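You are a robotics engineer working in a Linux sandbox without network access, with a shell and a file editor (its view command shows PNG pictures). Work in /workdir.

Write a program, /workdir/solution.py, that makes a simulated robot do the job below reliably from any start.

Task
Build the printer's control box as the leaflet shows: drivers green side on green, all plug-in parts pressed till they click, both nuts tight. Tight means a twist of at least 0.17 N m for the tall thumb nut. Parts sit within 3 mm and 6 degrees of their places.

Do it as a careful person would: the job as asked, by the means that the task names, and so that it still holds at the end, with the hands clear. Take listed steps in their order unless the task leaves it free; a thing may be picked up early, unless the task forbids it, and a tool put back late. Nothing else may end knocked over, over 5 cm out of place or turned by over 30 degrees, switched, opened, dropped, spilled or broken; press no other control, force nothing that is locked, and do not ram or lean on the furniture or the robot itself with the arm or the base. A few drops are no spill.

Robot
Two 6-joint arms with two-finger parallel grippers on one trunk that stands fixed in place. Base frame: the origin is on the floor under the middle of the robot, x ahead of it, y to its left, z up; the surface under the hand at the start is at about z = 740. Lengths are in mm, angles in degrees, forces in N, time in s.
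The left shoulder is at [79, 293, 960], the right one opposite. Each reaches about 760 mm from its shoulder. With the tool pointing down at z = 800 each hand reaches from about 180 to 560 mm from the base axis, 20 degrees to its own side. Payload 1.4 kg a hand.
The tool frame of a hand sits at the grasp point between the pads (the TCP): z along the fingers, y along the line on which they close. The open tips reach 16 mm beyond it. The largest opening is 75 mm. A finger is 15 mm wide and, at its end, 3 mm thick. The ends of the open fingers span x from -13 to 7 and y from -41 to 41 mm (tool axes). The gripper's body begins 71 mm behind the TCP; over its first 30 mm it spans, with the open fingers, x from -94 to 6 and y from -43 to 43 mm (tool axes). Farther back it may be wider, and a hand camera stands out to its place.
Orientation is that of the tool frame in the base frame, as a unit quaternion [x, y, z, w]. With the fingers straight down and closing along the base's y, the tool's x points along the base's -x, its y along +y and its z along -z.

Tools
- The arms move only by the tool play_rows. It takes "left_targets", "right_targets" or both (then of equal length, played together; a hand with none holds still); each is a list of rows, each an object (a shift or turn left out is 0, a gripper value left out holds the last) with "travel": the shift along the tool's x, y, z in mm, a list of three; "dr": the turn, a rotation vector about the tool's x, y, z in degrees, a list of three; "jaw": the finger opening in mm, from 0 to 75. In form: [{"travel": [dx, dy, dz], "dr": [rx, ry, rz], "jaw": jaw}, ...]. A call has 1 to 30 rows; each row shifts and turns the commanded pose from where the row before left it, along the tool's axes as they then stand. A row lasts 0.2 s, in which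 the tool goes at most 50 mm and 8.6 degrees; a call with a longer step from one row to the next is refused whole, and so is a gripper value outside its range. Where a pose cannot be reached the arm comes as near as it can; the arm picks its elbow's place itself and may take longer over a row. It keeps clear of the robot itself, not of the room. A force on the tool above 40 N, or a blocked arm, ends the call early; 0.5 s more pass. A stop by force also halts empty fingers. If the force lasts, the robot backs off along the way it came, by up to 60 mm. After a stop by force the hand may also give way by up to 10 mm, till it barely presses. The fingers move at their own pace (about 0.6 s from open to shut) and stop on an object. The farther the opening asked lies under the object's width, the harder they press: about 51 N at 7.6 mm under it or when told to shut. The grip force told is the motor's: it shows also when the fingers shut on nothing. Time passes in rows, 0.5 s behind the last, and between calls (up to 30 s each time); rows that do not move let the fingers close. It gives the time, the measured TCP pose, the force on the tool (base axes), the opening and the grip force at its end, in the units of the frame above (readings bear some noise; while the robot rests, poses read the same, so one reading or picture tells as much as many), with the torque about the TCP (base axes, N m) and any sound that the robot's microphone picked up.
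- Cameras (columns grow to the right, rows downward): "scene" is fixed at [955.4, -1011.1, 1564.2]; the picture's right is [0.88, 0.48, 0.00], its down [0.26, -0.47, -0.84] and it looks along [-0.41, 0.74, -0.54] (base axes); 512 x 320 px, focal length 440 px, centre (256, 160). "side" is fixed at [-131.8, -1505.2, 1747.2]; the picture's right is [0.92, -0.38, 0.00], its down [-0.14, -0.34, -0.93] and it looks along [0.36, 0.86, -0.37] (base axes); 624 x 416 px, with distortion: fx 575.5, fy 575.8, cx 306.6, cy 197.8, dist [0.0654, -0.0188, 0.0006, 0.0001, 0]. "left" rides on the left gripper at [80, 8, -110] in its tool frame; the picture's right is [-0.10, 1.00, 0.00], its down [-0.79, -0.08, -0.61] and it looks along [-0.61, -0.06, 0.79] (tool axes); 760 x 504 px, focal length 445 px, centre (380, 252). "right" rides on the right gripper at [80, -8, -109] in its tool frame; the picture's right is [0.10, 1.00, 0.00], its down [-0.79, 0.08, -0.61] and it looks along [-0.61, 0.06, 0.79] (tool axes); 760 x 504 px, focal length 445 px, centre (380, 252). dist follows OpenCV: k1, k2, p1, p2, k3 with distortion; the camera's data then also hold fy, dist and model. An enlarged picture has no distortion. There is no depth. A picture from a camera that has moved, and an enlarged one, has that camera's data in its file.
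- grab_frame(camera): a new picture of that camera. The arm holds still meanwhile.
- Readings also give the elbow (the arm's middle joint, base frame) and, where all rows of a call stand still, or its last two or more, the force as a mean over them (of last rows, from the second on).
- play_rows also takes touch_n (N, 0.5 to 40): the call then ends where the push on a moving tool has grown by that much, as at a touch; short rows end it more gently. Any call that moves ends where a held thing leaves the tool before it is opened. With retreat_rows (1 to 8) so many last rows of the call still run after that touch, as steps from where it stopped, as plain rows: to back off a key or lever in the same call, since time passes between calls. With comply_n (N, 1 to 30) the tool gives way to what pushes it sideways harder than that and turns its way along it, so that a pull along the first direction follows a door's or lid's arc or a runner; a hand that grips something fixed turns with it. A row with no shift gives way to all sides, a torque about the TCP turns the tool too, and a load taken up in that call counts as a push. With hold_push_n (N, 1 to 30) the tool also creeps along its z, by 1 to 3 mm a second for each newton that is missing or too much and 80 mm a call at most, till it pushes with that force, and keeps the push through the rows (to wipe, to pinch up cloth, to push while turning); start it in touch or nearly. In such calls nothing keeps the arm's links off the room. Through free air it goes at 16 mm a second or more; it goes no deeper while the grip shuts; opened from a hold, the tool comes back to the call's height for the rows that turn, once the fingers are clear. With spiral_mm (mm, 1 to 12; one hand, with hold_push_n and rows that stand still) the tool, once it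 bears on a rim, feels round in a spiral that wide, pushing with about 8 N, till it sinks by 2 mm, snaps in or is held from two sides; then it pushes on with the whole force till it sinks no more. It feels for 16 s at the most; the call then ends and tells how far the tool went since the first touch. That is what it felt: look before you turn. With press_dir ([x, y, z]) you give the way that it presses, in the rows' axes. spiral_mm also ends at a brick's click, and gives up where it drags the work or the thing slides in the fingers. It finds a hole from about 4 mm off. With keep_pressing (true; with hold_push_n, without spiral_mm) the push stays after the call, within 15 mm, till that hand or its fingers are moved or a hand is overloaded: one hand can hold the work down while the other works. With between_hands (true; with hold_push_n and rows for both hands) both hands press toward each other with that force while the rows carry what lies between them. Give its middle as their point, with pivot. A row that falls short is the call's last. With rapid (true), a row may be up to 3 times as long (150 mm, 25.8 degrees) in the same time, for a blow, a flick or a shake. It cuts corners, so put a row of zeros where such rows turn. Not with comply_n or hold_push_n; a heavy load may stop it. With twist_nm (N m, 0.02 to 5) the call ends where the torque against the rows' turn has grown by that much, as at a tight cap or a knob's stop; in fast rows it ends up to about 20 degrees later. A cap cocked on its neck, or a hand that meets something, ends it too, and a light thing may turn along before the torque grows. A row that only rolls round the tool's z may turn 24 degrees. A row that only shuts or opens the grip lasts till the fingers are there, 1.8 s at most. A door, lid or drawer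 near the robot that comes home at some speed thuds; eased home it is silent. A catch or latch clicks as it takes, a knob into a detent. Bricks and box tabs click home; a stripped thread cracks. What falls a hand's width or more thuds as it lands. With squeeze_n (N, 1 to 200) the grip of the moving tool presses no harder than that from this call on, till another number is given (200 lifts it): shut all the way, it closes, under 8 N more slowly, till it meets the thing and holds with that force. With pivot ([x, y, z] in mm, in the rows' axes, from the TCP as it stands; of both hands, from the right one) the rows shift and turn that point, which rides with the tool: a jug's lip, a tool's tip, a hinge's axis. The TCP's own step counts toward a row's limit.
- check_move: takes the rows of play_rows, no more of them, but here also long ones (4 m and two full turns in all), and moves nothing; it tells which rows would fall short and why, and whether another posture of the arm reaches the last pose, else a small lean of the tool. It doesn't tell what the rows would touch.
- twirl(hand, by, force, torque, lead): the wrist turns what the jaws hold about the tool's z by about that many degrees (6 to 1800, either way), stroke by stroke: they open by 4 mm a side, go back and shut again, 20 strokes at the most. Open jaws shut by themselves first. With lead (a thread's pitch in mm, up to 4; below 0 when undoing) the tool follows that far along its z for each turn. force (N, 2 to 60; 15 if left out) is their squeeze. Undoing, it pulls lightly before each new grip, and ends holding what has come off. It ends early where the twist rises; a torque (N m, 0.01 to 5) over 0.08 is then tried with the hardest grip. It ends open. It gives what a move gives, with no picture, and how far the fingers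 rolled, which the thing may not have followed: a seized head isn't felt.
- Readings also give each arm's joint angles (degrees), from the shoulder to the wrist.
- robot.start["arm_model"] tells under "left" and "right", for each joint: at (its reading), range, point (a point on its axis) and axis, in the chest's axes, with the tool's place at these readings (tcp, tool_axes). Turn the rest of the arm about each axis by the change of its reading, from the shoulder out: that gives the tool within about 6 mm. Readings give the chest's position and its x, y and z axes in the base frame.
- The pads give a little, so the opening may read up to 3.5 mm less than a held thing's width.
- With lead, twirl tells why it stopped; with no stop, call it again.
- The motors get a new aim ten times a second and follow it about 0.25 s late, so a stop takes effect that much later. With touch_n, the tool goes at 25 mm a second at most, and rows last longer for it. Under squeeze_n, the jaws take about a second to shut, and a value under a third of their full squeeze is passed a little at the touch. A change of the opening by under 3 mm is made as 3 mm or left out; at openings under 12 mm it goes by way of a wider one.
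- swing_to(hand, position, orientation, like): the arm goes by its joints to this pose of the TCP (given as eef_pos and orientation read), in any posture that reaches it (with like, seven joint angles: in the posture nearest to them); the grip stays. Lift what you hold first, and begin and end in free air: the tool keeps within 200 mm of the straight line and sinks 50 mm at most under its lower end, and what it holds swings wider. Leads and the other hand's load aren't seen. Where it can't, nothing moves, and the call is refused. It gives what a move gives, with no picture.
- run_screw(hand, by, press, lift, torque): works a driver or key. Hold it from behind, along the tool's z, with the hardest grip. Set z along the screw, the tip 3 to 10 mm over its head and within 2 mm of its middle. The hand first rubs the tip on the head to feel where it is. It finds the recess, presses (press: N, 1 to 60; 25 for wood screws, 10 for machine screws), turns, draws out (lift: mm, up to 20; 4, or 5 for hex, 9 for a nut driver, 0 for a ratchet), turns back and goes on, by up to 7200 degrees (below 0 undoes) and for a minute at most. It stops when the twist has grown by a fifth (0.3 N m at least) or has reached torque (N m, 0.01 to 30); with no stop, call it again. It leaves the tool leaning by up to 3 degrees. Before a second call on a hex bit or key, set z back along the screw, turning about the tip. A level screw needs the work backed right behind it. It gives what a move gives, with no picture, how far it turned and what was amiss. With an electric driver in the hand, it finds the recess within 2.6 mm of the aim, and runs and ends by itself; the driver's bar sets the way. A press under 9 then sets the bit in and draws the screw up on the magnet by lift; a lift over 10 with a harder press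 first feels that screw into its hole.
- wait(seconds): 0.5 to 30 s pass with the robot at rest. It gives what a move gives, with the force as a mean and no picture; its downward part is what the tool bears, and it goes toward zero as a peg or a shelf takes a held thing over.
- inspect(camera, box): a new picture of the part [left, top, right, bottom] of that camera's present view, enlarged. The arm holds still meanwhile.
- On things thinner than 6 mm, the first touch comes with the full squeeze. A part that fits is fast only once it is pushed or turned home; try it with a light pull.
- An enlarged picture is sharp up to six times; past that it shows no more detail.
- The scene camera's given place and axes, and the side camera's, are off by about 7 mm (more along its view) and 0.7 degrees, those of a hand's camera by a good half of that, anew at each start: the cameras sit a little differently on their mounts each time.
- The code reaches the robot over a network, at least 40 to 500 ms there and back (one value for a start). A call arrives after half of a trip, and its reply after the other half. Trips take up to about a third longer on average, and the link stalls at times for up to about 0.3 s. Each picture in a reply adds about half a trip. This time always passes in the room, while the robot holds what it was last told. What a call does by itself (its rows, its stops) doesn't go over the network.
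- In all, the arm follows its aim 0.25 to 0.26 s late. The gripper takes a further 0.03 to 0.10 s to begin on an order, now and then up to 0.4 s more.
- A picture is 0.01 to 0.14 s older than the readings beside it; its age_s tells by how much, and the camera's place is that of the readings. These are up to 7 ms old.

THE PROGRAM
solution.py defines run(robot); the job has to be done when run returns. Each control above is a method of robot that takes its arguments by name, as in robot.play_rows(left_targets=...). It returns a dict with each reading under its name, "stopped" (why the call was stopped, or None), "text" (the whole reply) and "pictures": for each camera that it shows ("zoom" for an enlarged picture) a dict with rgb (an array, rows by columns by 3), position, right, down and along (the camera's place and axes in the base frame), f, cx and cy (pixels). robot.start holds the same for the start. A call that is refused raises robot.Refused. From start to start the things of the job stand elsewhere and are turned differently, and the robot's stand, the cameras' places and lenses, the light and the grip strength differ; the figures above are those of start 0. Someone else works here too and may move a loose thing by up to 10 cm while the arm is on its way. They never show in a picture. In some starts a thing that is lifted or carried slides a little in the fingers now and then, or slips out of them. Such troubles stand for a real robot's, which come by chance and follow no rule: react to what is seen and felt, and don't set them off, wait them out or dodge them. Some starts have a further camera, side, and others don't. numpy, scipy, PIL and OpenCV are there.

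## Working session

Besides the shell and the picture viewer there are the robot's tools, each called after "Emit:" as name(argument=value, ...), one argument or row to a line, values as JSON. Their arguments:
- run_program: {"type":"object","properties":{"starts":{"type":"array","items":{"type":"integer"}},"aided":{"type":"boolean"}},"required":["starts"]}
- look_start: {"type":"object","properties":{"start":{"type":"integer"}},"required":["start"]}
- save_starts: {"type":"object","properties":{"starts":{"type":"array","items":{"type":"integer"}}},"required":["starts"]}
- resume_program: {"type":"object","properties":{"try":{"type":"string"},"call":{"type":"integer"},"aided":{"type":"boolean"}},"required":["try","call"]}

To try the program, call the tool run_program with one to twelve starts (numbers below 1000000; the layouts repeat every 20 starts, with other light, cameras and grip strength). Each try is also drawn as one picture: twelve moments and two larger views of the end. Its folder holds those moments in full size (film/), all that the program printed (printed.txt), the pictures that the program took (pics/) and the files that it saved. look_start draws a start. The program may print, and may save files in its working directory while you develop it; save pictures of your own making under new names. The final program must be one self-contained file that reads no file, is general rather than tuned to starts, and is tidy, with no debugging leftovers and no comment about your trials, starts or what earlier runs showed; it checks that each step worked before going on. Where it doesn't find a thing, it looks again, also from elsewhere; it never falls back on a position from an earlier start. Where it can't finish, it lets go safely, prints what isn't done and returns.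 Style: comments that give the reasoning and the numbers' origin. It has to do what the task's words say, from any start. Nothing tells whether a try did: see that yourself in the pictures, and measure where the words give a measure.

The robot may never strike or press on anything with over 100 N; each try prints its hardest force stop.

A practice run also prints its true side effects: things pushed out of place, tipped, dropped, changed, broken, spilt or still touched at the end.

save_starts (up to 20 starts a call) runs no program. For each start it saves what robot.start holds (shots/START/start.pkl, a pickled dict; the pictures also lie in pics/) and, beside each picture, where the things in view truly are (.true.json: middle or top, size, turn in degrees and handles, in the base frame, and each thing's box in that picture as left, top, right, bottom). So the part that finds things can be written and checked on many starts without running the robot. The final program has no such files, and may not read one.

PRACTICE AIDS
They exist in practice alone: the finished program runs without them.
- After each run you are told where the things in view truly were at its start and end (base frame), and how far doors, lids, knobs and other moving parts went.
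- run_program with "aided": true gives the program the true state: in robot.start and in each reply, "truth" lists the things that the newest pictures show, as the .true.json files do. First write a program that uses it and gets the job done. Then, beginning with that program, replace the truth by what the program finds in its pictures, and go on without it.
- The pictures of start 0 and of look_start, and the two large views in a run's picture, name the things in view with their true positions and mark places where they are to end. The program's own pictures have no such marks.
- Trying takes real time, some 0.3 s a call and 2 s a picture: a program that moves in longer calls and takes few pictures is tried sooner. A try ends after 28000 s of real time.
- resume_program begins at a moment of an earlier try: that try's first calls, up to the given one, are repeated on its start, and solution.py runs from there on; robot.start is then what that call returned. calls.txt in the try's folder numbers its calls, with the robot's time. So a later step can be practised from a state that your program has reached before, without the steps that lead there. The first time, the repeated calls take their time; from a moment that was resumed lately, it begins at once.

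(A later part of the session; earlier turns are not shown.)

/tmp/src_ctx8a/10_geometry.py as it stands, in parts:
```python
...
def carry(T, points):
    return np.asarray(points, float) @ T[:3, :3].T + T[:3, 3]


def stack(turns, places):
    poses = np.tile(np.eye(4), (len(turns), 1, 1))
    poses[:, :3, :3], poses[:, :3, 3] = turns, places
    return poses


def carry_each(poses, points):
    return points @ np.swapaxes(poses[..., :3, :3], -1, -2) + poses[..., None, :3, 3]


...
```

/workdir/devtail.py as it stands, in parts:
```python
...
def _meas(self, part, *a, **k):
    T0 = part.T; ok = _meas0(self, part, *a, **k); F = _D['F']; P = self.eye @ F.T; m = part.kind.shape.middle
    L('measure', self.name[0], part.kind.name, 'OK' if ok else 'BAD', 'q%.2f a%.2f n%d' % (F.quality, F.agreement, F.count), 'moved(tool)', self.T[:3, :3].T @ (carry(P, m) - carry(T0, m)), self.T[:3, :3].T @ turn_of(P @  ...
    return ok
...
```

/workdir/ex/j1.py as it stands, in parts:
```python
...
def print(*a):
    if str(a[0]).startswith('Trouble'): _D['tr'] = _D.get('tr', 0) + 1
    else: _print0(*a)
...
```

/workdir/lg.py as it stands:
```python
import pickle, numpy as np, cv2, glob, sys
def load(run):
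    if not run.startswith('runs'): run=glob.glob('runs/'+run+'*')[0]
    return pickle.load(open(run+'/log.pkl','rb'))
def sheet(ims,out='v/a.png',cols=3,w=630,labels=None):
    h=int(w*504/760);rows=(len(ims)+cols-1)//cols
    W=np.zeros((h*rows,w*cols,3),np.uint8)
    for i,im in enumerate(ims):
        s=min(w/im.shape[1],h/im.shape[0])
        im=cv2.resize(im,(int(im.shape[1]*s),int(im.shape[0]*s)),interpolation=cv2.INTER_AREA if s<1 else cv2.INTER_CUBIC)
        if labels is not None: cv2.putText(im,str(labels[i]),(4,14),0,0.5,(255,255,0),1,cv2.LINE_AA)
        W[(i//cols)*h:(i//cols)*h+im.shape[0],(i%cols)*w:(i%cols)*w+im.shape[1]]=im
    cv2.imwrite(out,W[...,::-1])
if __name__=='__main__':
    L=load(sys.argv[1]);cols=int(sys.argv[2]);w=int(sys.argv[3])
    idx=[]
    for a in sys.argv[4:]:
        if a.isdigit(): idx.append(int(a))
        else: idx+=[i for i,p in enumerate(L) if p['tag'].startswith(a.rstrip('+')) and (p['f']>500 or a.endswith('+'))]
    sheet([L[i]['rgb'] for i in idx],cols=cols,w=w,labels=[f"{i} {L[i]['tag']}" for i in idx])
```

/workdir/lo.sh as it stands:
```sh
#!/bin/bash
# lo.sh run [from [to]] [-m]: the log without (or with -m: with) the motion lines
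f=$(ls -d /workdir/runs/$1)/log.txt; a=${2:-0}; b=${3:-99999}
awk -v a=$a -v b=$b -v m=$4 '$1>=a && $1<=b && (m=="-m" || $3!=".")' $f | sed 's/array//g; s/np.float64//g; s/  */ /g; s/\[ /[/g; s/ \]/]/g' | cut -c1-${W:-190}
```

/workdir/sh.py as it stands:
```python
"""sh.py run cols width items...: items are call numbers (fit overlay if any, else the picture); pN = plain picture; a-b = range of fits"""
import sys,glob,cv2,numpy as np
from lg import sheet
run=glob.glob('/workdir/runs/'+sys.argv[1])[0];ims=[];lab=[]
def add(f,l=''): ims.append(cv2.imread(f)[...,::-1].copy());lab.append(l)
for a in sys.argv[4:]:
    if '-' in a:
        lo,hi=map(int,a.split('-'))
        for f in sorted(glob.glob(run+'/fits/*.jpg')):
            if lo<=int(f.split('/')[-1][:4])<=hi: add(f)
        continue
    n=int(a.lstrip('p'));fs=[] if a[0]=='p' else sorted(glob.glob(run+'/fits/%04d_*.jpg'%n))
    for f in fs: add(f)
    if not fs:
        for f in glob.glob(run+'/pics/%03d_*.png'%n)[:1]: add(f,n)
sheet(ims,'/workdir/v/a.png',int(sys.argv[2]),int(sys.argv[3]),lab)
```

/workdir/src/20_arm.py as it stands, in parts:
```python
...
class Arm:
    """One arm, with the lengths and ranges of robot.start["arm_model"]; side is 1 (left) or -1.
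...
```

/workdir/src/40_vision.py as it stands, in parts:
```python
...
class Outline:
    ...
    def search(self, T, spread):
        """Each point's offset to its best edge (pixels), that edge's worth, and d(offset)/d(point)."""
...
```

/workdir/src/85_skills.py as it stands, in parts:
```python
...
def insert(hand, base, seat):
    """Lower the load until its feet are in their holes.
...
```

```bash
cd /workdir && cat > /tmp/col2.py <<'E'
import sys; sys.path.insert(0,'/workdir')
from dev import *
Q,S,Lb,T=pickle.load(open('/tmp/col.pkl','rb'))
a=Arm(1)
sw=np.radians(-Q[:,0]);out=np.c_[np.cos(sw),np.sin(sw),0*sw]
sh=a.foot+20*out; le=np.radians(Q[:,1])[:,None]; up=np.sin(le)*out+np.cos(le)*Z
def dists(P,o):
    W=carry_each(T,P)
    d=np.stack([W[...,0]-o[0],np.maximum(W[...,2]-o[1],o[2]-W[...,2]),np.abs(W[...,1])-o[3]],-1)
    plate=norm(np.maximum(d,0),axis=-1)+np.minimum(d.max(-1),0)
    mast=norm(W[...,:2]-[o[4],0],axis=-1)-o[5]
    v=W-a.foot; base=norm(v-np.clip(v[...,2:],-80,o[8])*Z,axis=-1)-o[6]
    v=W-sh[:,None]; upper=norm(v-np.clip((v*up[:,None]).sum(-1,keepdims=True),0,264)*up[:,None],axis=-1)-o[7]
    return np.stack([plate,mast,base,upper],-1)
P0=np.array([[80,8,-110,25],[30,0,-130,10],[-80,35,-80,15],[-80,-35,-80,15],[0,35,-80,15],[0,-35,-80,15],[-44,0,-166,40],[0,38,8,8],[0,-38,8,8],[-44,0,-110,45],[-60,60,-60,10],[-60,-60,-60,10]],float)
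o0=np.array([160,890,850,450,0,50,50,45,0.])
def clear(x):
    P=x[9:].reshape(-1,4); return dists(P[:,:3],x[:9])-P[None,:,3,None]
x0=np.r_[o0,P0.ravel()]
c=clear(x0).min((1,2)); k=(c<60)|Lb
T,sh,up,Lb,Q=T[k],sh[k],up[k],Lb[k],Q[k];print(k.sum())
x=x0
for sc in (10,4):
    def res(x):
        c=clear(x).min((1,2))/sc
        return np.r_[np.sqrt(np.logaddexp(0,np.where(Lb,c,-c))*np.where(Lb,3,1)),(x-x0)/25]
    x=least_squares(res,x,max_nfev=25,diff_step=None).x
    c=clear(x).min((1,2));print(x[:9].round());print(x[9:].reshape(-1,4).round().tolist())
    print([(lo,int(((c>lo)&(c<=hi)).sum()),int(Lb[(c>lo)&(c<=hi)].sum())) for lo,hi in ((-99,-20),(-20,-10),(-10,-5),(-5,0),(0,5),(5,10),(10,20),(20,40),(40,999))],flush=True)
C=clear(x)[Lb];i=C.reshape(len(C),-1).argmin(1);print(np.bincount(i,minlength=48).reshape(-1,4).T)
pickle.dump(x,open('/tmp/colx.pkl','wb'))
k=Lb&(c>12)
for q,t in list(zip(Q[k],T[k]))[:8]: print(q.round(),'tcp',t[:3,3].round(),'cam',carry(t,[80,8,-110]).round(),'wr',carry(t,-a.TOOL).round())
E
time python /tmp/col2.py
```

```text
10027
[149. 844. 797. 424.  -9.  41.  43.  31.  -5.]
[[85.0, 7.0, -120.0, 33.0], [30.0, 0.0, -130.0, 10.0], [-81.0, 48.0, -59.0, 36.0], [-89.0, -48.0, -63.0, 32.0], [-11.0, 46.0, -56.0, 39.0], [-6.0, -43.0, -51.0, 40.0], [-44.0, 4.0, -195.0, 49.0], [-6.0, 33.0, 3.0, 33.0], [-1.0, -33.0, 4.0, 32.0], [-56.0, -5.0, -111.0, 53.0], [-48.0, 47.0, -50.0, 38.0], [-44.0, -43.0, -34.0, 35.0]]
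[(-99, 195, 195), (-20, 344, 333), (-10, 268, 225), (-5, 341, 186), (0, 401, 51), (5, 516, 14), (10, 1183, 10), (20, 2822, 3), (40, 3957, 0)]
[154. 850. 799. 429.  -3.  47.  46.  37.  -5.]
[[84.0, 6.0, -122.0, 29.0], [30.0, 5.0, -136.0, 13.0], [-76.0, 46.0, -61.0, 34.0], [-88.0, -49.0, -65.0, 27.0], [-13.0, 46.0, -56.0, 36.0], [-5.0, -44.0, -54.0, 33.0], [-42.0, 5.0, -203.0, 46.0], [-3.0, 36.0, 5.0, 24.0], [-0.0, -35.0, 5.0, 26.0], [-53.0, -4.0, -109.0, 49.0], [-45.0, 49.0, -50.0, 30.0], [-38.0, -36.0, -39.0, 38.0]]
[(-99, 190, 190), (-20, 364, 350), (-10, 307, 264), (-5, 351, 153), (0, 444, 40), (5, 542, 11), (10, 1236, 7), (20, 2927, 2), (40, 3666, 0)]
[[243   1  37  56  46  62  28  62 103  12   8  24]
 [  0   0   0   0   0   0   0   0   0   0   0   0]
 [ 71   0   5   1   3   4   0   0   0   0   1   0]
 [176   0  14   4  14  14  10   0   1  15   1   1]]
[-43.  57. 150. -79.  20.  77.] tcp [360. 346. 793.] cam [233. 332. 840.] wr [238. 466. 812.]
[ 55.  45. 147. -71.  82. -58.] tcp [307. -32. 750.] cam [319. 102. 770.] wr [219.  71. 857.]
[ 23.  52. 160. -78. 140. 113.] tcp [391. 271. 752.] cam [347. 145. 777.] wr [248. 220. 833.]
[ 32.  62. 151. -87. 153. -71.] tcp [366. 307. 769.] cam [241. 311. 823.] wr [258. 177. 803.]
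[-57. -28. 158.  32.  51. -39.] tcp [215. 391. 862.] cam [ 82. 393. 892.] wr [ 139.  423. 1013.]
real	2m21.031s
user	2m9.964s
sys	0m20.178s
```

```bash
cd /workdir && W=175 ./lo.sh 024_start7 909 1066 | grep -v " aim " | sed 's/moved(tool)/mv/; s/measure/m/' | head -64
```

```text
 909 1560 == checkpoint 909 done 7
 909 1560 pick hood 0.2 left [427.8 417.1 761.3] w40 pad[0. -0. 40.] a+0
 912 1566 m l card OK q0.34 a0.73 n438 mv [0.3 0.1 -1.2] [0.1 -0.4 3.2] vs truth [-1.3 -0.1 -0.9] yaw -122/-122 tilt 6/0 
 913 1566 m l case OK q0.47 a0.63 n482 mv [0.2 -0.1 2.3] [0.1 -0.6 0.1] vs truth [-1. 0.6 -0.9] yaw -122/-122 tilt 5/0 
 917 1576 m l hood OK q0.61 a0.88 n615 mv [-2.1 2.3 -2.5] [-0.2 0.1 0.3] vs truth [0.3 0.2 -4.3] yaw 4/4 tilt 1/0 
 919 1578 m l hood OK q0.60 a0.88 n584 mv [-0.4 0.1 0.3] [-0. 0. -0.1] vs truth [0.4 -0.2 -4.6] yaw 4/4 tilt 1/0 
 922 1581 m l hood OK q0.58 a0.87 n568 mv [0.4 0.2 0.2] [-0.1 -0. 0.] vs truth [0.6 0.2 -4.8] yaw 4/4 tilt 1/0 
 931 1591 holding w40 pad[-0. -0.1 39.8] a+0 finish 0.1 onward inf
 931 1591 == checkpoint 931 holding hood
 933 1596 m l hood OK q0.67 a0.87 n580 mv [0.1 -0. -0.] [-0. 0.2 -0.] vs truth [0.8 0.6 -1.6] yaw 58/58 tilt 5/4 
 934 1596 m l case OK q0.62 a0.99 n54 mv [0.5 5.5 -3.8] [0. 0. 0.1] vs truth [1.8 5.3 2.9] yaw -122/-122 tilt 5/0 
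 936 1600 m l hood OK q0.67 a0.88 n576 mv [-0. 0. -0.] [0. 0. 0.] vs truth [0.2 0.7 -1.5] yaw 58/58 tilt 5/4 
 937 1600 m l case OK q0.59 a0.95 n83 mv [-0.2 0.2 0.] [-0. 0. -0.1] vs truth [2.1 5.4 2.9] yaw -122/-122 tilt 5/0 
 939 1604 m l hood OK q0.67 a0.88 n576 mv [0. -0. 0.] [-0. -0. 0.] vs truth [-0.2 1. -1.5] yaw 58/58 tilt 5/4 
 940 1604 m l case OK q0.59 a0.94 n94 mv [0. -1.2 1.4] [-0. 0. -0.1] vs truth [1.4 4.5 1.4] yaw -122/-122 tilt 5/0 
 945 1611 m l hood OK q0.67 a0.88 n576 mv [-0. 0. 0.] [0. -0. -0.] vs truth [-0.8 -0. -1.1] yaw 58/58 tilt 5/4 
 946 1611 m l case OK q0.48 a0.89 n73 mv [-0.6 0.6 1.5] [0. 0. 0.3] vs truth [2.1 4.7 -0.1] yaw -122/-122 tilt 5/0 
 950 1616 m l hood OK q0.67 a0.88 n576 mv [0. -0. -0.] [-0. 0. 0.] vs truth [-0.6 -0.4 -1.3] yaw 58/58 tilt 5/4 
 951 1616 m l case OK q0.58 a0.96 n100 mv [0.5 -3.5 -1.5] [-0. -0. -0.2] vs truth [-0.1 2. 1.5] yaw -122/-122 tilt 5/0 
 954 1621 m l hood OK q0.67 a0.88 n576 mv [-0. 0. -0.] [-0. -0. -0.] vs truth [-0.9 -1.4 -0.9] yaw 58/58 tilt 5/4 
 955 1621 m l case OK q0.59 a0.94 n116 mv [-0.5 0.4 1.5] [-0. -0. -0.] vs truth [0.4 2.1 -0.] yaw -122/-122 tilt 5/0 
 957 1627 m l hood OK q0.67 a0.88 n576 mv [0. -0. -0.] [0. 0. -0.] vs truth [-0.6 -1.2 -2.2] yaw 58/58 tilt 5/4 
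 958 1627 m l case OK q0.46 a0.94 n80 mv [-0.2 -0.1 0.] [-0. -0. -0.5] vs truth [0.5 1.9 -0.] yaw -122/-122 tilt 5/0 
 958 1627 peck 0 hood 1.8 14.8 off [-0.1 1.1 14.7] [0. 0. -0.4] votes 0.00
 961 1632 m l hood OK q0.67 a0.88 n576 mv [-0. 0. 0.] [-0. -0. 0.] vs truth [-1. 0.1 -0.5] yaw 58/58 tilt 5/4 
 962 1632 m l case OK q0.63 a0.98 n92 mv [0.6 -1.4 -1.] [0. 0. 0.4] vs truth [-0.7 1. 1.1] yaw -122/-122 tilt 5/0 
 967 1639 m l hood OK q0.67 a0.88 n576 mv [0. -0. 0.] [0. -0. 0.] vs truth [-0.6 -1. -1.6] yaw 58/58 tilt 5/4 
 968 1639 m l case OK q0.45 a0.95 n81 mv [-0.2 -0.2 0.] [0. 0. 0.4] vs truth [-0.6 0.7 1.1] yaw -122/-122 tilt 5/0 
 973 1646 m l hood OK q0.66 a0.88 n576 mv [0. -0. -0.] [-0. 0. 0.] vs truth [-1.2 -1.2 -1.4] yaw 57/58 tilt 5/4 
 974 1646 m l case OK q0.57 a0.97 n100 mv [0. -1.9 1.4] [-0. 0. -0.8] vs truth [-1.8 -0.8 -0.4] yaw -122/-122 tilt 5/0 
 979 1653 m l hood OK q0.67 a0.88 n579 mv [-0. 0. -0.] [0. 0. -0.] vs truth [-1.4 -0.4 -2.] yaw 59/59 tilt 5/4 
 980 1653 m l case OK q0.58 a0.96 n109 mv [-0.1 0.9 -0.] [0. 0. 0.9] vs truth [-1.2 -0.1 -0.4] yaw -122/-122 tilt 5/0 
 986 1662 m l hood OK q0.66 a0.88 n576 mv [-0. -0. -0.] [0. -0. -0.] vs truth [0.5 -0. -1.7] yaw 57/57 tilt 5/4 
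 987 1662 m l case OK q0.55 a0.96 n100 mv [-1. -0.1 1.] [0. -0. 0.2] vs truth [-0.5 -0.6 -1.5] yaw -123/-122 tilt 5/0 
 987 1662 peck 0 hood 1.9 15.5 off [1.9 -0.2 14.9] [0.1 -0.4 -0.] votes 0.00
 990 1668 m l hood OK q0.67 a0.88 n576 mv [0. -0. 0.] [-0. 0. 0.] vs truth [0.3 -0.1 -0.4] yaw 57/57 tilt 5/4 
 991 1668 m l case OK q0.59 a0.95 n110 mv [-0.6 -1.1 2.3] [-0. -0. -0.2] vs truth [-0.8 -1.7 -3.8] yaw -122/-122 tilt 5/0 
 996 1675 m l hood OK q0.67 a0.88 n579 mv [0. -0. -0.] [-0. 0. -0.] vs truth [-1.4 -1.2 -1.5] yaw 58/58 tilt 5/4 
 997 1675 m l case OK q0.60 a0.97 n96 mv [1.1 -0.1 -0.] [-0. 0. -0.4] vs truth [-1.8 -1.2 -3.7] yaw -122/-122 tilt 5/0 
1001 1680 m l hood OK q0.67 a0.88 n576 mv [-0. 0. -0.] [-0. -0. -0.] vs truth [-1.2 -0.3 -1.7] yaw 58/58 tilt 5/4 
1002 1680 m l case OK q0.59 a0.97 n113 mv [-0.7 0.1 -0.4] [0. -0. 0.] vs truth [-1.1 -1.5 -3.4] yaw -122/-122 tilt 5/0 
1004 1686 m l hood OK q0.66 a0.88 n576 mv [-0. -0. 0.] [0. -0. -0.] vs truth [-1.1 -1. -1.8] yaw 58/58 tilt 6/5 
1005 1686 m l case OK q0.56 a0.99 n36 mv [-0.1 0.7 -0.] [-0. -0. 0.] vs truth [-0.6 -1. -3.4] yaw -122/-122 tilt 5/0 
1005 1686 peck 0 hood 2.0 6.5 off [-0.6 1.8 6.4] [0.6 -0. 0.] votes 0.00
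1005 1686 == checkpoint 1005 inserted hood
1010 1696 m l hood OK q0.65 a0.92 n613 mv [1.7 1.1 2.7] [0.1 -4.7 -0.4] vs truth [-1.2 -0.1 -0.3] yaw 58/58 tilt 1/0 
1010 1696 sits hood 4.2 4.1 [0.5 1.7 3.8] [-4.1 0. 0.5]
1010 1696 TROUBLE the hood does not sit in its place
1014 1702 identify l hood OK [396.4 49.3 766.] q0.54 a0.90 n667 low 9 vs truth [-2.2 -1.7 -1.8] yaw -122/58 tilt 1/0
1014 1702 pick hood 0.1 left [397.8 51.3 774.2] w40 pad[-0. -0. 40.] a+0
1019 1710 m l hood OK q0.66 a0.90 n616 mv [-1.2 2.5 -0.9] [-0.2 -0.1 -0.1] vs truth [0.2 -0.1 -1.] yaw 58/58 tilt 1/0 
1022 1714 m l hood OK q0.67 a0.89 n570 mv [-0.3 -0.5 0.8] [-0.1 -0. 0.1] vs truth [0.2 -0.7 -1.8] yaw 58/58 tilt 1/0 
1025 1717 m l hood OK q0.67 a0.88 n543 mv [-0.1 -0.3 -0.2] [0.1 0. -0.] vs truth [0.1 -1. -1.6] yaw 58/58 tilt 1/0 
1034 1726 holding w40 pad[0. 0.1 39.6] a+0 finish 0.1 onward inf
1034 1726 == checkpoint 1034 holding hood
1036 1730 m l hood OK q0.67 a0.87 n580 mv [0. -0. 0.] [-0. 0. 0.] vs truth [0.4 0.4 -1.4] yaw 58/58 tilt 5/4 
1037 1730 m l case OK q0.59 a0.99 n74 mv [0.8 1.6 -1.] [-0. 0. -0.1] vs truth [-0.4 0.8 -2.3] yaw -122/-122 tilt 5/0 
1039 1733 m l hood OK q0.67 a0.88 n580 mv [0. -0. -0.] [-0. -0. 0.] vs truth [-0.4 0.6 -1.4] yaw 58/58 tilt 5/4 
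1040 1733 m l case OK q0.56 a0.96 n99 mv [0.5 0.9 -2.9] [-0. 0. -0.2] vs truth [-0.1 1.7 0.6] yaw -122/-122 tilt 5/0 
1042 1736 m l hood OK q0.67 a0.88 n580 mv [-0. 0. -0.] [-0. -0. -0.] vs truth [0.5 0.8 -1.8] yaw 58/58 tilt 6/5 
1043 1736 m l case OK q0.56 a0.95 n100 mv [-0.1 0.2 0.] [-0. -0. 0.2] vs truth [0.1 1.8 0.6] yaw -122/-122 tilt 5/0 
1048 1742 m l hood OK q0.67 a0.88 n580 mv [0. -0. 0.] [0. 0. 0.] vs truth [-1.4 -1.3 -0.8] yaw 58/58 tilt 5/4 
1049 1742 m l case OK q0.60 a0.93 n120 mv [-0.1 -0.3 0.4] [-0. -0. 0.1] vs truth [-0.1 1.5 0.2] yaw -122/-122 tilt 5/0 
1051 1746 m l hood OK q0.67 a0.88 n580 mv [0. 0. -0.] [-0. 0. -0.] vs truth [-1.5 -0.8 -1.7] yaw 58/58 tilt 5/4 
```

```bash
cd /workdir && cat src/40_vision.py
```

```text
# ---------------------------------------------------------------------------
# Pictures and the fitting of shapes to them
# ---------------------------------------------------------------------------

# Hue, its tolerance and the least saturation of the parts' colours, as the hand cameras show them.
HUES = {BLUE: (218, 20, 0.50), PURPLE: (272, 26, 0.24), GREEN: (138, 30, 0.30), TEAL: (178, 18, 0.3),
        ORANGE: (22, 11, 0.55), RED: (5, 19, 0.3), GOLD: (44, 13, 0.38), OLIVE: (100, 42, 0.3)}
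# Black and grey tell less than a bright colour does, since shadows and the table look like them.
TELLING = np.float32([1] * BLACK + [0.3, 0.3, 0, 0, 0])
# Card, hood and case have a larger radius than this, the other parts a smaller one.
LARGE = 50


def ramp(value, low, high):
    return np.clip((value - low) / (high - low), 0, 1)


def colour_scores(rgb):
    """How well (0 to 1) each pixel fits each of the colours; the last axis counts the colours."""
    flat = np.float32(rgb).reshape(-1, 1, 3)
    hue, _, value = cv2.cvtColor(flat / 255, cv2.COLOR_RGB2HSV).reshape(-1, 3).T
    value = value * 255
    # The constant keeps the grain of dark pixels from passing for colour.
    strength = (value - flat.reshape(-1, 3).min(1)) / (value + 8)
    scores = np.ones((len(hue), COLOURS), np.float32)
    for colour, (middle, width, least) in HUES.items():
        off = np.abs((hue - middle + 180) % 360 - 180)
        scores[:, colour] = ramp(off, 1.3 * width, 0.7 * width) * ramp(strength, 0.65 * least, 1.1 * least)
    scores[:, GREY] = ramp(strength, 0.42, 0.22)
    scores[:, BLACK] = np.maximum(scores[:, GREY], ramp(value, 40, 20)) * ramp(value, 150, 70)
    # The card's board and the hood's top may mirror the lamp, which bleaches them.
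    scores[:, GLARE] = ramp(value, 130, 180) * ramp(strength, 0.4, 0.3) * (1 - scores[:, GREEN:TEAL + 1].max(1))
    return scores.reshape(*np.shape(rgb)[:-1], COLOURS)


def white_of(rgb):
    """A camera's colour cast, from the nearly grey pixels (table, boards, walls) of one of its pictures."""
    pixels = np.float32(rgb[::4, ::4]).reshape(-1, 3)
    pixels = pixels[(pixels.min(1) > 0.7 * pixels.max(1)) & (pixels.max(1) > 50) & (pixels.max(1) < 245)]
    return np.median(pixels / pixels.mean(1, keepdims=True), axis=0) if len(pixels) else np.ones(3)


class View:
    """A picture with its lens; all points are in the camera's frame (right, down, along)."""

    def __init__(self, picture, white):
        self.picture, self.f, self.centre = picture, picture['f'], np.array([picture['cx'], picture['cy']])
        rgb = np.float32(picture['rgb']) / np.float32(white)
        # An enlarged picture may lie all in shade; brighten it.
        gain = np.clip(170 / np.percentile(rgb[::8, ::8].max(2), 85), 1, 2.2)
        self.levels = [cv2.GaussianBlur(rgb * np.float32(gain), (0, 0), 0.7)]
        for _ in range(4):
            self.levels.append(cv2.pyrDown(self.levels[-1]))
        self.size = np.array(picture['rgb'].shape[1::-1])

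    def pixel(self, points):
        points = np.asarray(points)
        return points[..., :2] / np.maximum(points[..., 2:], 1) * self.f + self.centre

    def ray(self, pixels):
        flat = (np.asarray(pixels, float) - self.centre) / self.f
        return np.concatenate([flat, np.ones_like(flat[..., :1])], -1)

    def holds(self, pixels, margin=3):
        return ((pixels > margin) & (pixels < self.size - margin)).all(-1)

    def colours(self, pixels, spacing=1.0):
        """Colours on a grid of pixels, smoothed to suit the grid's spacing."""
        level = int(np.clip(np.log2(max(spacing, 1)) + 0.3, 0, 4))
        grid = np.float32((pixels - 0.5) / 2 ** level)
        return cv2.remap(self.levels[level], grid, None, cv2.INTER_LINEAR, borderMode=cv2.BORDER_REPLICATE)


def hidden(points, blockers):
    """Which points (camera frame) lie behind one of the blockers, a list of (shape, pose)."""
    behind = np.zeros(len(points), bool)
    for shape, T in blockers:
        back = inv(T)
        behind |= shape.cast(back[:3, 3], points @ back[:3, :3].T)[0] < 1
    return behind


class Outline:
    """The edges of a shape that one view should show, and the search for them in it."""

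    REACH = 10

    def __init__(self, shape, T, view, blockers, most=900):
        ids, one, other, brighter = shape.edges(inv(T)[:3, 3], max(1 / view.f, 1 / 1200))
        points = carry(T, shape.points[ids])
        keep = np.flatnonzero(view.holds(view.pixel(points)) & (points[:, 2] > 20))
        keep = keep[::len(keep) // most + 1]
        keep = keep[~hidden(points[keep], blockers)]
        self.view, self.one, self.other, self.brighter = view, one[keep], other[keep], brighter[keep]
        ids, self.tints = ids[keep], shape.tints
        self.points, self.tangents, self.weights = shape.points[ids], shape.tangents[ids], shape.weights[ids]

    def search(self, T, spread):
        """Each point's offset to its best edge (pixels), that edge's worth, and d(offset)/d(point)."""
        view, k = self.view, self.REACH
        points = carry(T, self.points)
        across = np.cross(points, self.tangents @ T[:3, :3].T)
        across /= norm(across[:, :2], axis=1, keepdims=True) + 1e-9
        spacing = max(1.0, spread / 3.5)
        steps = np.arange(-k - 2, k + 3) * spacing
        rgb = view.colours(view.pixel(points)[:, None] + across[:, None, :2] * steps[:, None], spacing)
        # Square roots even out the contrast of lit and shaded places.
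        root = np.sqrt(rgb + 4)
        change = root[:, 3:-1] - root[:, 1:-3]
        contrast = norm(change, axis=2)
        scores, rows = colour_scores(rgb), np.arange(len(points))
        worth = contrast / (contrast + 0.8) * np.where(change.sum(2) * self.brighter[:, None] < 0, 0.15, 1)
        for own, across_it, part in ((self.one, self.other, slice(0, -4)), (self.other, self.one, slice(4, None))):
            fits = np.minimum(np.einsum('nkc,nc->nk', scores[:, part], self.tints[own]), 1)
            # The background may be anything but the bright colour that borders on it.
            stands_out = (own == UNKNOWN) & (across_it < BLACK)
            fits[stands_out] = 1 - scores[rows, part, across_it][stands_out]
            worth *= 0.15 + 0.85 * fits
        crest = np.zeros(contrast.shape, bool)
        crest[:, 1:-1] = (contrast[:, 1:-1] >= contrast[:, :-2]) & (contrast[:, 1:-1] > contrast[:, 2:])
        worth *= crest
        best = (worth * np.exp(-0.5 * (steps[2:-2] / spread) ** 2)).argmax(1).clip(1, 2 * k - 1)
        a, b, c = (contrast[rows, best + i] for i in (-1, 0, 1))
        offset = (best - k + np.clip((c - a) / (4 * b - 2 * a - 2 * c + 1e-6), -0.5, 0.5)) * spacing
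        return offset, worth[rows, best] * self.weights, across * view.f / points[:, 2:]


class Fit:
    """A fitted pose. quality is the mean worth of the shape's edges there, count their number,
    agreement the share of its area that has the right colour."""

    def __init__(self, T, quality, count):
        self.T, self.quality, self.count, self.agreement = T, quality, count, 0

    @property
    def score(self):
        return self.quality + self.agreement


def fit(shape, T, views, spread, blockers=(), doubt=(10, 10), rounds=3):
    """Slide a shape's edges onto the pictures' edges, starting from pose T in the camera's frame.

    spread is how far (mm) the edges are looked for at first; it halves down to a pixel or two.
    doubt (mm, degrees; one number each, or three each in the shape's axes) ties the pose to T
    where the pictures say little.
    """
    start = T
    stiffness = 1 / np.r_[np.ones(3) * doubt[0], np.radians(np.ones(3) * doubt[1])] ** 2
    finest = 1.5 * norm(carry(T, shape.middle)) / max(view.f for view in views)
    stages = np.geomspace(max(spread, finest), finest, 2 + int(np.log2(max(spread / finest, 1))))
    seen_at = None
    for reach in stages:
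        if seen_at is None or max(gap(T, seen_at)) > 2:
            outlines = [o for o in (Outline(shape, T, view, blockers) for view in views) if len(o.points)]
            seen_at = T
        if not outlines:
            return Fit(start, 0, 0)
        for _ in range(rounds):
            rows, offsets, weights, scales = [], [], [], []
            for outline in outlines:
                distance = max(np.median(carry(T, outline.points)[:, 2]), 20)
                pixels = max(reach * outline.view.f / distance, 1.5)
                offset, worth, slope = outline.search(T, pixels)
                slope = slope @ T[:3, :3]
                rows.append(np.c_[slope, np.cross(outline.points - shape.middle, slope)])
                offsets.append(offset)
                weights.append(worth)
                scales.append(np.full(len(offset), pixels))
            J, offset, worth, scale = (np.concatenate(a) for a in (rows, offsets, weights, scales))
            away = np.r_[carry(inv(T) @ start, shape.middle) - shape.middle, np.radians(turn_of(inv(T) @ start))]
            step = np.zeros(6)
            for _ in range(3):
                # Neighbouring points err alike, so about five of them count as one.
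                w = 0.2 * worth / scale ** 2 / (1 + (2 * (offset - J @ step) / scale) ** 2)
                step = np.linalg.solve((J.T * w) @ J + np.diag(stiffness), (J.T * w) @ offset + stiffness * away)
            T = T @ shift(shape.middle + step[:3]) @ spin(np.degrees(step[3:])) @ shift(-shape.middle)
    total = sum(outline.weights.sum() for outline in outlines)
    return Fit(T, (worth * np.exp(-0.5 * (offset / scale) ** 2)).sum() / total, total)


def overlay(shape, T, view, blockers=(), reach=0, cells=64):
    """Lay the shape's colours over the picture and slide them, by up to reach (mm), to where they agree best.

    Returns the pose there, and the share of the area that agrees, less colour that spills over.
    """
    pixels, middle = view.pixel(carry(T, shape.corners)), carry(T, shape.middle)
    margin = 0.15 * np.ptp(pixels, axis=0).max()
    low, high = np.maximum(pixels.min(0) - margin, 1), np.minimum(pixels.max(0) + margin, view.size - 1)
    if (high - low).min() < 16 or middle[2] < 20:
        return T, 0.0
    cell = np.sqrt(np.prod(high - low)) / cells
    n = int(reach * view.f / middle[2] / cell)
    grid = np.stack(np.meshgrid(*(a + cell * np.arange(-n, (b - a) // cell + 1 + n) for a, b in zip(low, high))), -1)
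    scores = colour_scores(view.colours(grid, cell / 2))
    inner = grid[n:grid.shape[0] - n, n:grid.shape[1] - n]
    rays = view.ray(inner).reshape(-1, 3)
    depth, face = shape.cast(inv(T)[:3, 3], rays @ T[:3, :3])
    free = ~hidden(rays * np.minimum(depth, middle[2])[:, None], blockers)
    paint = np.eye(COLOURS, dtype=np.float32)[shape.colours[face]] * free[:, None] * TELLING
    total = max(paint.sum(), 1)
    paint = paint @ shape.tints
    paint[free & (face < 0), max(sorted({*shape.colours} & {*range(BLACK)}), key=paint.sum(0).item)] = -0.5
    paint = paint.reshape(*inner.shape[:2], COLOURS)
    match = sum(cv2.matchTemplate(scores[..., c], paint[..., c], cv2.TM_CCORR)
                for c in np.flatnonzero(shape.tints[shape.colours].any(0))) / total
    slides = np.stack(np.meshgrid(*[np.arange(-n, n + 1)] * 2), -1).reshape(-1, 2)
    best = (match.ravel() - 0.03 * norm(slides, axis=1) / max(n, 1)).argmax()
    return shift([*slides[best] * cell * middle[2] / view.f, 0]) @ T, max(match.ravel()[best], 0)


def best_fit(shape, starts, views, blockers=(), doubt=(15, 15), spread=None):
    """The best of the fits from several starting poses, by edges and colours together."""
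    fits = [fit(shape, T, views, spread or max(1.5, 0.04 * shape.radius), blockers, doubt) for T in starts]
    for found in fits:
        found.agreement = overlay(shape, found.T, views[0], blockers)[1]
    return max(fits, key=lambda found: found.score, default=Fit(np.eye(4), 0, 0))


def retilt(shape, found, views, blockers, doubt=(15, 15)):
    """A small part looks much alike tilted one way or the other, so try tilts all round the line of sight;
    or, if it is in doubt by 8 degrees or more about one axis only, about that."""
    middle, free = carry(found.T, shape.middle), np.ones(3) * doubt[1] >= 8
    axes = [side * axis for axis in found.T[:3, :3].T[free] for side in (1, -1)]
    if free.all():
        axes = [align(Z, middle) @ turn(degrees * Z) @ X for degrees in range(0, 360, 60)]
    starts = [shift(middle) @ spin(degrees * axis) @ shift(-middle) @ found.T for degrees in (18, 36) for axis in axes]
    other = best_fit(shape, starts, views, blockers, doubt if not free.all() else (15, 15))
    return other if other.score > found.score + (0.03 if free.all() else 0.08) else found


def sweep(shape, T, view, blockers, reach, count=4):
    """A large shape has many edges side by side, and a fit may catch on the wrong ones. So try every shift up
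    to reach (mm), at some distances and turns; return the poses with the most edges on the picture's."""
    outline = Outline(shape, T, view, blockers, 400)
    if not len(outline.points):
        return []
    middle = carry(T, outline.points.mean(0))
    cell = 0.7 * view.f / middle[2]
    n = int(reach / 0.7) + 1
    grid = np.stack(np.meshgrid(*(np.arange(size // cell) * cell for size in view.size)), -1)
    root = np.sqrt(view.colours(grid, cell) + 4)
    dx, dy = (cv2.Sobel(root, -1, *order) / 4 for order in ((1, 0), (0, 1)))
    maps = []
    for a in np.arange(8) * np.pi / 8:
        contrast = norm(np.cos(a) * dx + np.sin(a) * dy, axis=2)
        line = np.zeros((3, 3), np.uint8)
        line[1 + round(np.sin(a)), 1 + round(np.cos(a))] = line[1 - round(np.sin(a)), 1 - round(np.cos(a))] = 1
        worth = contrast / (contrast + 0.8) * (contrast >= cv2.dilate(contrast, line))
        maps.append(np.pad(cv2.GaussianBlur(worth, (0, 0), 1), n))
    windows = np.lib.stride_tricks.sliding_window_view(np.array(maps), (2 * n + 1,) * 2, (1, 2))
    across = np.cross(carry(T, outline.points), outline.tangents @ T[:3, :3].T)
    ways = np.int32(np.round(np.arctan2(across[:, 1], across[:, 0]) * 8 / np.pi)) % 8
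    found, steps = [], int(reach / 2.6)
    for farther, yaw in itertools.product(np.arange(-steps, steps + 1) * 1.5, np.arange(-2.4, 2.5, 0.6)):
        P = shift(middle + farther * unit(middle)) @ spin(yaw * T[:3, 2]) @ shift(-middle) @ T
        u, v = np.clip(np.int32(np.round(view.pixel(carry(P, outline.points)) / cell)), 0, np.array(grid.shape[1::-1]) - 1).T
        score = np.tensordot(outline.weights, windows[ways, v, u], 1)
        for peak in np.flatnonzero((score == cv2.dilate(score, np.ones((5, 5)))) & (score > 0.9 * score.max())):
            row, column = divmod(peak, 2 * n + 1)
            found.append((score[row, column], shift([0.7 * (column - n), 0.7 * (row - n), 0]) @ P))
    best = []
    for _, P in sorted(found, key=lambda item: -item[0]):
        if len(best) < count and all(max(gap(P, other)) > 2.5 for other in best):
            best.append(P)
    return best


def track(shape, T, views, blockers, reach, doubt):
    """Find a shape that is within reach (mm) of pose T and turned about as there."""
    if shape.radius < LARGE:
        slid = overlay(shape, T, views[0], blockers, reach)[0]
        found = best_fit(shape, [slid] if gap(slid, T)[0] < 0.7 else [slid, T], views, blockers, doubt)
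        return retilt(shape, found, views, blockers, doubt)
    starts = sweep(shape, T, views[0], blockers, reach) + [fit(shape, T, views, 4, blockers, doubt).T]
    return best_fit(shape, starts, views, blockers, doubt, spread=1.2)


def sphere(n):
    """n directions spread evenly (a Fibonacci spiral)."""
    i = np.arange(n)
    z = 1 - (2 * i + 1) / n
    a = i * np.pi * (3 - np.sqrt(5))
    return np.c_[np.sqrt(1 - z * z) * np.cos(a), np.sqrt(1 - z * z) * np.sin(a), z]


class Templates:
    """Coarse colour maps of a shape from 240 sides (13 degrees apart), to find it in any attitude."""

    CELLS, SLIDE = 28, 7
    SIDES = [align(d, Z) for d in sphere(240)]

    def __init__(self, shape, rolls=24):
        self.shape, self.rolls, self.maps = shape, np.arange(rolls) * 360 / rolls, {}
        self.cell = 2 * shape.radius / self.CELLS
        self.colours = sorted(set(shape.colours) - {GREY, UNKNOWN})

    def side(self, i):
        if i not in self.maps:
            far, R = 12 * self.shape.radius, self.SIDES[i]
            ticks = (np.arange(2 * self.CELLS) + 0.5 - self.CELLS) * self.cell / 2
            rays = np.stack(np.broadcast_arrays(ticks, ticks[:, None], far), -1).reshape(-1, 3)
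            colour = self.shape.colours[self.shape.cast(self.shape.middle - far * R[2], rays @ R)[1]]
            fine = (colour == np.array(self.colours)[:, None]) * TELLING[self.colours, None]
            self.maps[i] = np.float32(fine.reshape(-1, self.CELLS, 2, self.CELLS, 2).mean((2, 4)).ravel())
        return self.maps[i]

    def guesses(self, view, place, allowed=None, count=8):
        """The most likely poses near place (camera frame), as (score, pose), best first.

        allowed tells from a stack of rotations which of them can be.
        """
        ticks = (np.arange(self.CELLS + 2 * self.SLIDE) + 0.5 - self.CELLS / 2 - self.SLIDE) * self.cell
        flat = np.stack(np.broadcast_arrays(ticks, ticks[:, None], 0), -1)
        found = []
        for roll in self.rolls:
            axes = align(Z, place) @ turn(Z * roll)
            turns = axes @ np.array(self.SIDES)
            sides = np.flatnonzero(allowed(turns)) if allowed else np.arange(len(turns))
            if not len(sides):
                continue
            pixels = view.pixel(place + flat @ axes.T)
            scores = colour_scores(view.colours(pixels, self.cell * view.f / norm(place)))[..., self.colours]
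            scores = (scores - 0.4) * view.holds(pixels, 0)[..., None]
            windows = np.lib.stride_tricks.sliding_window_view(scores, (self.CELLS,) * 2, (0, 1))
            match = windows.reshape((2 * self.SLIDE + 1) ** 2, -1) @ np.array([self.side(i) for i in sides]).T
            for k in np.argsort(-match.max(0))[:12]:
                row, column = divmod(match[:, k].argmax(), 2 * self.SLIDE + 1)
                middle = place + axes @ [column - self.SLIDE, row - self.SLIDE, 0] * self.cell
                found.append((match[:, k].max(), pose(turns[sides[k]], middle) @ shift(-self.shape.middle)))
        best = []
        for score, T in sorted(found, key=lambda item: -item[0]):
            if len(best) < count and all(gap(T, other)[1] > 24 for _, other in best):
                best.append((score, T))
        return best
```

```bash
cd /workdir && cat > /tmp/tl.py <<'E'
import re,glob,numpy as np,sys
for d in sorted(glob.glob('/workdir/runs/024_*')):
    out=[];cur=[];step=0
    for l in open(d+'/log.txt'):
        m=re.search(r'measure (.) (card|case) OK.*vs truth \[(.*?)\].*tilt (\d+)/0',l)
        if m and (step or m.group(2)=='case'): cur.append((int(m.group(4)),float(m.group(3).split()[2]),m.group(1)))
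        if re.search('checkpoint.*done',l):
            step+=1
            if cur: out.append('%d:%s n%d t%d-%d z%.0f..%.0f'%(step,cur[-1][2],len(cur),cur[0][0],max(c[0] for c in cur),min(c[1] for c in cur),max(c[1] for c in cur)))
            cur=[]
    if cur: out.append('*:n%d t%d-%d z%.0f..%.0f'%(len(cur),cur[0][0],max(c[0] for c in cur),min(c[1] for c in cur),max(c[1] for c in cur)))
    print(d[-7:],' | '.join(out))
E
python /tmp/tl.py
```

```text
_start0 1:r n15 t1-1 z-2..4 | 2:l n7 t1-1 z-3..-1 | 3:l n8 t1-1 z-3..-2 | 4:l n7 t1-1 z-3..-2 | 5:l n7 t1-1 z-3..-2 | 6:r n6 t1-1 z1..2 | 7:r n21 t1-1 z-0..2 | *:n128 t1-1 z-7..6
_start1 *:n3 t1-1 z0..1
start10 *:n3 t0-0 z-2..-0
start11 1:r n17 t1-1 z-2..5 | 2:l n7 t1-1 z-2..-2 | 3:l n6 t1-1 z-3..-2 | 4:l n6 t1-1 z-4..-2 | 5:r n8 t1-1 z2..3 | 6:l n11 t1-1 z-2..-1 | 7:r n9 t1-8 z-4..-2 | 8:l n7 t1-1 z-3..-1
start12 1:r n8 t1-1 z2..3 | 2:l n6 t0-1 z-2..-1 | 3:l n9 t1-1 z-2..-1 | 4:l n6 t1-1 z-2..-1 | 5:l n6 t1-1 z-2..-1 | 6:r n8 t1-1 z0..1 | 7:l n7 t1-1 z-2..-1 | 8:l n9 t1-1 z-6..-0
start13 1:r n8 t0-1 z1..4 | 2:l n6 t1-1 z-2..-1 | 3:l n6 t1-1 z-3..-1 | 4:l n6 t1-1 z-2..-1 | 6:l n8 t1-1 z-3..-2 | 8:l n19 t1-1 z-7..-1
start14 1:r n15 t0-2 z-2..5 | 2:l n8 t1-1 z-4..-2 | 3:l n10 t1-1 z-4..-2 | 4:l n6 t1-1 z-3..-2 | 5:l n6 t1-1 z-4..-2 | 7:l n6 t1-1 z-3..-2 | *:n33 t1-1 z-2..14
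start15 *:n3 t1-1 z1..2
_start2 1:l n13 t1-1 z-2..-0 | 2:l n14 t1-1 z-2..-1 | 3:l n7 t1-1 z-2..-2 | 4:l n7 t1-1 z-3..-1 | 6:l n6 t1-1 z-2..-0 | 7:l n6 t1-1 z-2..-2 | 8:l n9 t1-1 z-2..5
_start4 1:r n16 t1-1 z-2..5 | 2:l n8 t1-1 z-2..-1 | 3:l n6 t1-1 z-2..-0 | 4:l n7 t1-1 z-2..-0 | 5:l n6 t1-1 z-2..0 | 6:l n6 t1-1 z-1..-1 | 7:l n7 t1-1 z-1..-0 | 8:l n13 t1-1 z-8..-1
_start7 1:r n11 t0-1 z0..3 | 2:l n6 t1-1 z-2..-1 | 3:l n7 t1-1 z-2..-0 | 4:l n8 t1-1 z-2..0 | 5:l n12 t1-2 z-3..-1 | 6:l n7 t1-1 z-4..-2 | 7:l n37 t1-6 z-3..-1 | *:n88 t6-6 z-8..3
_start9 1:r n13 t0-1 z-2..5 | 2:l n7 t1-1 z-3..-1 | 3:l n6 t1-1 z-3..-1 | 4:l n8 t1-1 z-2..-1 | 5:l n6 t1-1 z-2..0 | 6:l n6 t0-0 z-2..-0 | 7:r n6 t1-1 z1..3 | 8:l n7 t0-0 z-6..-0
```

```bash
cd /workdir && cat > hl.sh <<'E'
#!/bin/bash
# hl.sh run from to: condensed log
W=220 /workdir/lo.sh $1 $2 $3 $4 | grep -v " aim " | sed -E 's/^ ?([0-9]+) [0-9]+ /\1 /; s/moved\(tool\) \[[^]]*\] \[[^]]*\] //; s/measure //; s/vs truth //; s/motor //; s/thumb //; s/ block//; s/votes [0-9.]+//' | cut -c1-${C:-130}
E
chmod +x hl.sh; ./hl.sh 024_start0 891 1040 | grep -v "l hood OK q0.[67]"; ./hl.sh 024_start14 918 1005 | grep -v "l hood OK q0.[67]"
```

```text
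891 r fuse OK q0.79 a0.99 n49 [2.9 2.3 1.5] yaw -134/-134 tilt 0/0 
891 sits fuse 0.5 1.6 [0. 0.3 0.3] [1.6 0.3 -0.1]
891 == checkpoint 891 done 7
891 pick hood 0.6 left [493.9 381.3 761.7] w40 pad[-0. -0. 40.] a+0
895 l card OK q0.43 a0.73 n496 [-0.8 2.6 -2.] yaw 46/46 tilt 1/0 
896 l case OK q0.58 a0.76 n507 [-0.6 3.3 -0.8] yaw 46/46 tilt 1/0 
916 holding w40 pad[0.3 0.1 39.2] a+0 finish 0.0 onward inf
916 == checkpoint 916 holding hood
919 l case OK q0.52 a1.00 n109 [-0.3 4. -0.8] yaw 46/46 tilt 1/0 
922 l case OK q0.51 a1.00 n128 [-0.5 4. -0.8] yaw 46/46 tilt 1/0 
925 l case OK q0.39 a1.00 n144 [-0.5 4.4 -0.8] yaw 46/46 tilt 1/0 
931 l case OK q0.53 a1.00 n58 [-1.7 0.1 -0.6] yaw 46/46 tilt 1/0 
937 l case OK q0.63 a0.93 n90 [2.6 0.5 -0.5] yaw 46/46 tilt 1/0 
943 l case OK q0.70 a0.93 n62 [-0.1 -2.5 -1.5] yaw 46/46 tilt 1/0 
950 l case OK q0.46 a0.96 n143 [0.8 -2. -2.6] yaw 46/46 tilt 1/0 
950 peck 0 hood 2.2 16.2 off [-1.4 -1. 16.1] [-0.2 0.1 0.4] 
954 l case OK q0.49 a0.97 n142 [1.2 -2.7 -3.6] yaw 46/46 tilt 1/0 
959 l case OK q0.60 a1.00 n101 [-1.5 -4.9 -1.7] yaw 46/46 tilt 1/0 
965 l case OK q0.61 a0.98 n108 [-1.7 -4.8 -1.7] yaw 46/46 tilt 1/0 
971 l case OK q0.45 a0.96 n139 [-2.2 -5. -1.7] yaw 46/46 tilt 1/0 
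978 l case OK q0.60 a0.98 n105 [-2.5 -4.9 -1.7] yaw 46/46 tilt 1/0 
978 peck 0 hood 0.6 15.2 off [-0.2 0.6 15.2] [0.1 -0. -0.] 
982 l case OK q0.58 a0.99 n136 [-2.4 -4.9 -1.7] yaw 46/46 tilt 1/0 
988 l case OK q0.53 a1.00 n143 [-4.6 -8.1 -2.7] yaw 46/46 tilt 1/0 
994 l case OK q0.58 a0.98 n107 [-4.6 -8. -2.7] yaw 46/46 tilt 1/0 
1000 l case OK q0.50 a0.99 n141 [-6.1 -9.1 -1.2] yaw 46/46 tilt 1/0 
1007 l case OK q0.58 a0.98 n112 [-5.5 -9.4 -4.2] yaw 46/46 tilt 1/2 
1007 peck 1 hood 2.3 14.6 off [-1.6 0.8 14.1] [-0.3 0.4 0.6] 
1011 l case BAD q0.37 a0.62 n128 [-5.8 -8.8 -1.6] yaw 46/46 tilt 1/0 
1016 l case OK q0.47 a0.97 n137 [-8.3 -11.5 -1.2] yaw 46/46 tilt 1/0 
1022 l case OK q0.55 a1.00 n121 [-8.1 -11.3 -1.2] yaw 46/46 tilt 1/0 
1028 l case OK q0.41 a0.88 n137 [-8.5 -10.9 -1.2] yaw 46/46 tilt 1/0 
1033 l case OK q0.61 a0.97 n101 [-9.2 -11.7 -0.9] yaw 46/46 tilt 1/2 
1033 peck 1 hood 1.5 11.9 off [1.2 0.8 11.8] [-0. -0. -0.1] 
1033 == checkpoint 1033 inserted hood
1038 sits hood 7.6 5.5 [-1.8 0.9 7.4] [2.1 5.1 -0.2]
1038 TROUBLE the hood does not sit in its place
918 l fuse OK q0.62 a0.58 n45 [-2.3 0.1 -4.6] yaw -144/-144 tilt 2/1 
918 sits fuse 1.7 1.2 [-0.1 0.9 -1.5] [-1.1 0.6 -0.1]
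918 == checkpoint 918 done 7
918 pick hood 0.0 left [300.7 410.1 766.5] w40 pad[-0. 0. 40.] a+0
921 l card OK q0.37 a0.71 n491 [-3.5 1.1 -2.5] yaw 36/36 tilt 1/0 
922 l case OK q0.56 a0.75 n457 [-2.6 -0.1 -1.6] yaw 36/36 tilt 1/0 
938 holding w40 pad[-0.2 0.3 40.4] a-0 finish 0.0 onward inf
938 == checkpoint 938 holding hood
940 l hood OK q0.53 a0.82 n581 [-1.1 2.2 -2.8] yaw -144/36 tilt 2/3 
941 l case OK q0.59 a0.91 n46 [-2.2 1.4 -1.6] yaw 36/36 tilt 1/0 
943 l hood OK q0.55 a0.85 n581 [-2.8 1.4 -2.8] yaw -144/36 tilt 1/1 
944 l case OK q0.49 a1.00 n144 [-4.4 0.9 1.4] yaw 36/36 tilt 1/0 
946 l hood OK q0.56 a0.86 n581 [-2.6 1.6 -2.3] yaw -144/36 tilt 1/0 
947 l case OK q0.46 a1.00 n147 [-4.5 0.9 1.4] yaw 36/36 tilt 1/0 
950 l hood OK q0.57 a0.86 n581 [-2.4 1.5 -2.8] yaw -143/36 tilt 1/0 
951 l case OK q0.46 a1.00 n136 [-1.3 3.6 0.9] yaw 36/36 tilt 1/0 
956 l hood OK q0.57 a0.87 n581 [-1.9 2.9 -1.6] yaw -144/36 tilt 1/0 
957 l case OK q0.63 a1.00 n48 [-1.5 3.1 3.2] yaw 36/36 tilt 1/0 
962 l hood OK q0.55 a0.89 n595 [-3.3 2.4 -3.] yaw -144/36 tilt 2/3 
963 l case OK q0.48 a0.97 n151 [-1.8 3.7 4.3] yaw 36/36 tilt 1/0 
968 l hood OK q0.55 a0.88 n595 [-3.1 1.9 -2.1] yaw -144/36 tilt 1/0 
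969 l case OK q0.63 a1.00 n153 [-5.6 1. 3.2] yaw 36/36 tilt 1/0 
969 peck 0 hood 4.9 10.2 off [-4.8 -0.7 10.1] [-0.2 0. -0.] 
972 l hood OK q0.55 a0.87 n595 [-2.7 2.1 -1.4] yaw -144/36 tilt 1/0 
973 l case OK q0.77 a1.00 n117 [-5.5 -2.1 3.2] yaw 36/36 tilt 1/0 
978 l hood OK q0.56 a0.88 n595 [-2.3 3.9 -1.9] yaw -144/35 tilt 1/0 
979 l case OK q0.66 a0.96 n144 [-1.1 -0.9 5.4] yaw 36/36 tilt 1/0 
984 l hood OK q0.55 a0.87 n595 [-2.7 3.6 -2.3] yaw -144/36 tilt 1/0 
985 l case OK q0.70 a0.98 n104 [2.1 -2.1 5.3] yaw 36/36 tilt 1/0 
990 l hood OK q0.56 a0.88 n595 [-2.1 3.1 -2.] yaw -144/35 tilt 1/0 
991 l case OK q0.69 a0.96 n145 [2.6 -2.8 5.3] yaw 36/36 tilt 1/0 
997 l hood OK q0.57 a0.89 n595 [-2.9 2.1 -3.2] yaw -144/35 tilt 1/0 
998 l case OK q0.54 a0.94 n65 [2. -4.2 5.7] yaw 36/36 tilt 1/0 
998 peck 0 hood 1.9 7.5 off [-0.3 -1.8 7.5] [0. 0.1 -0.] 
998 == checkpoint 998 inserted hood
1003 sits hood 5.0 9.1 [-1.9 4.5 -1.2] [-9.1 0. 0.4]
1003 TROUBLE the hood does not sit in its place
```

```bash
cd /workdir && python sh.py 024_start0 3 600 895 896 918 919 925 1022
```

```text
(no output)
```

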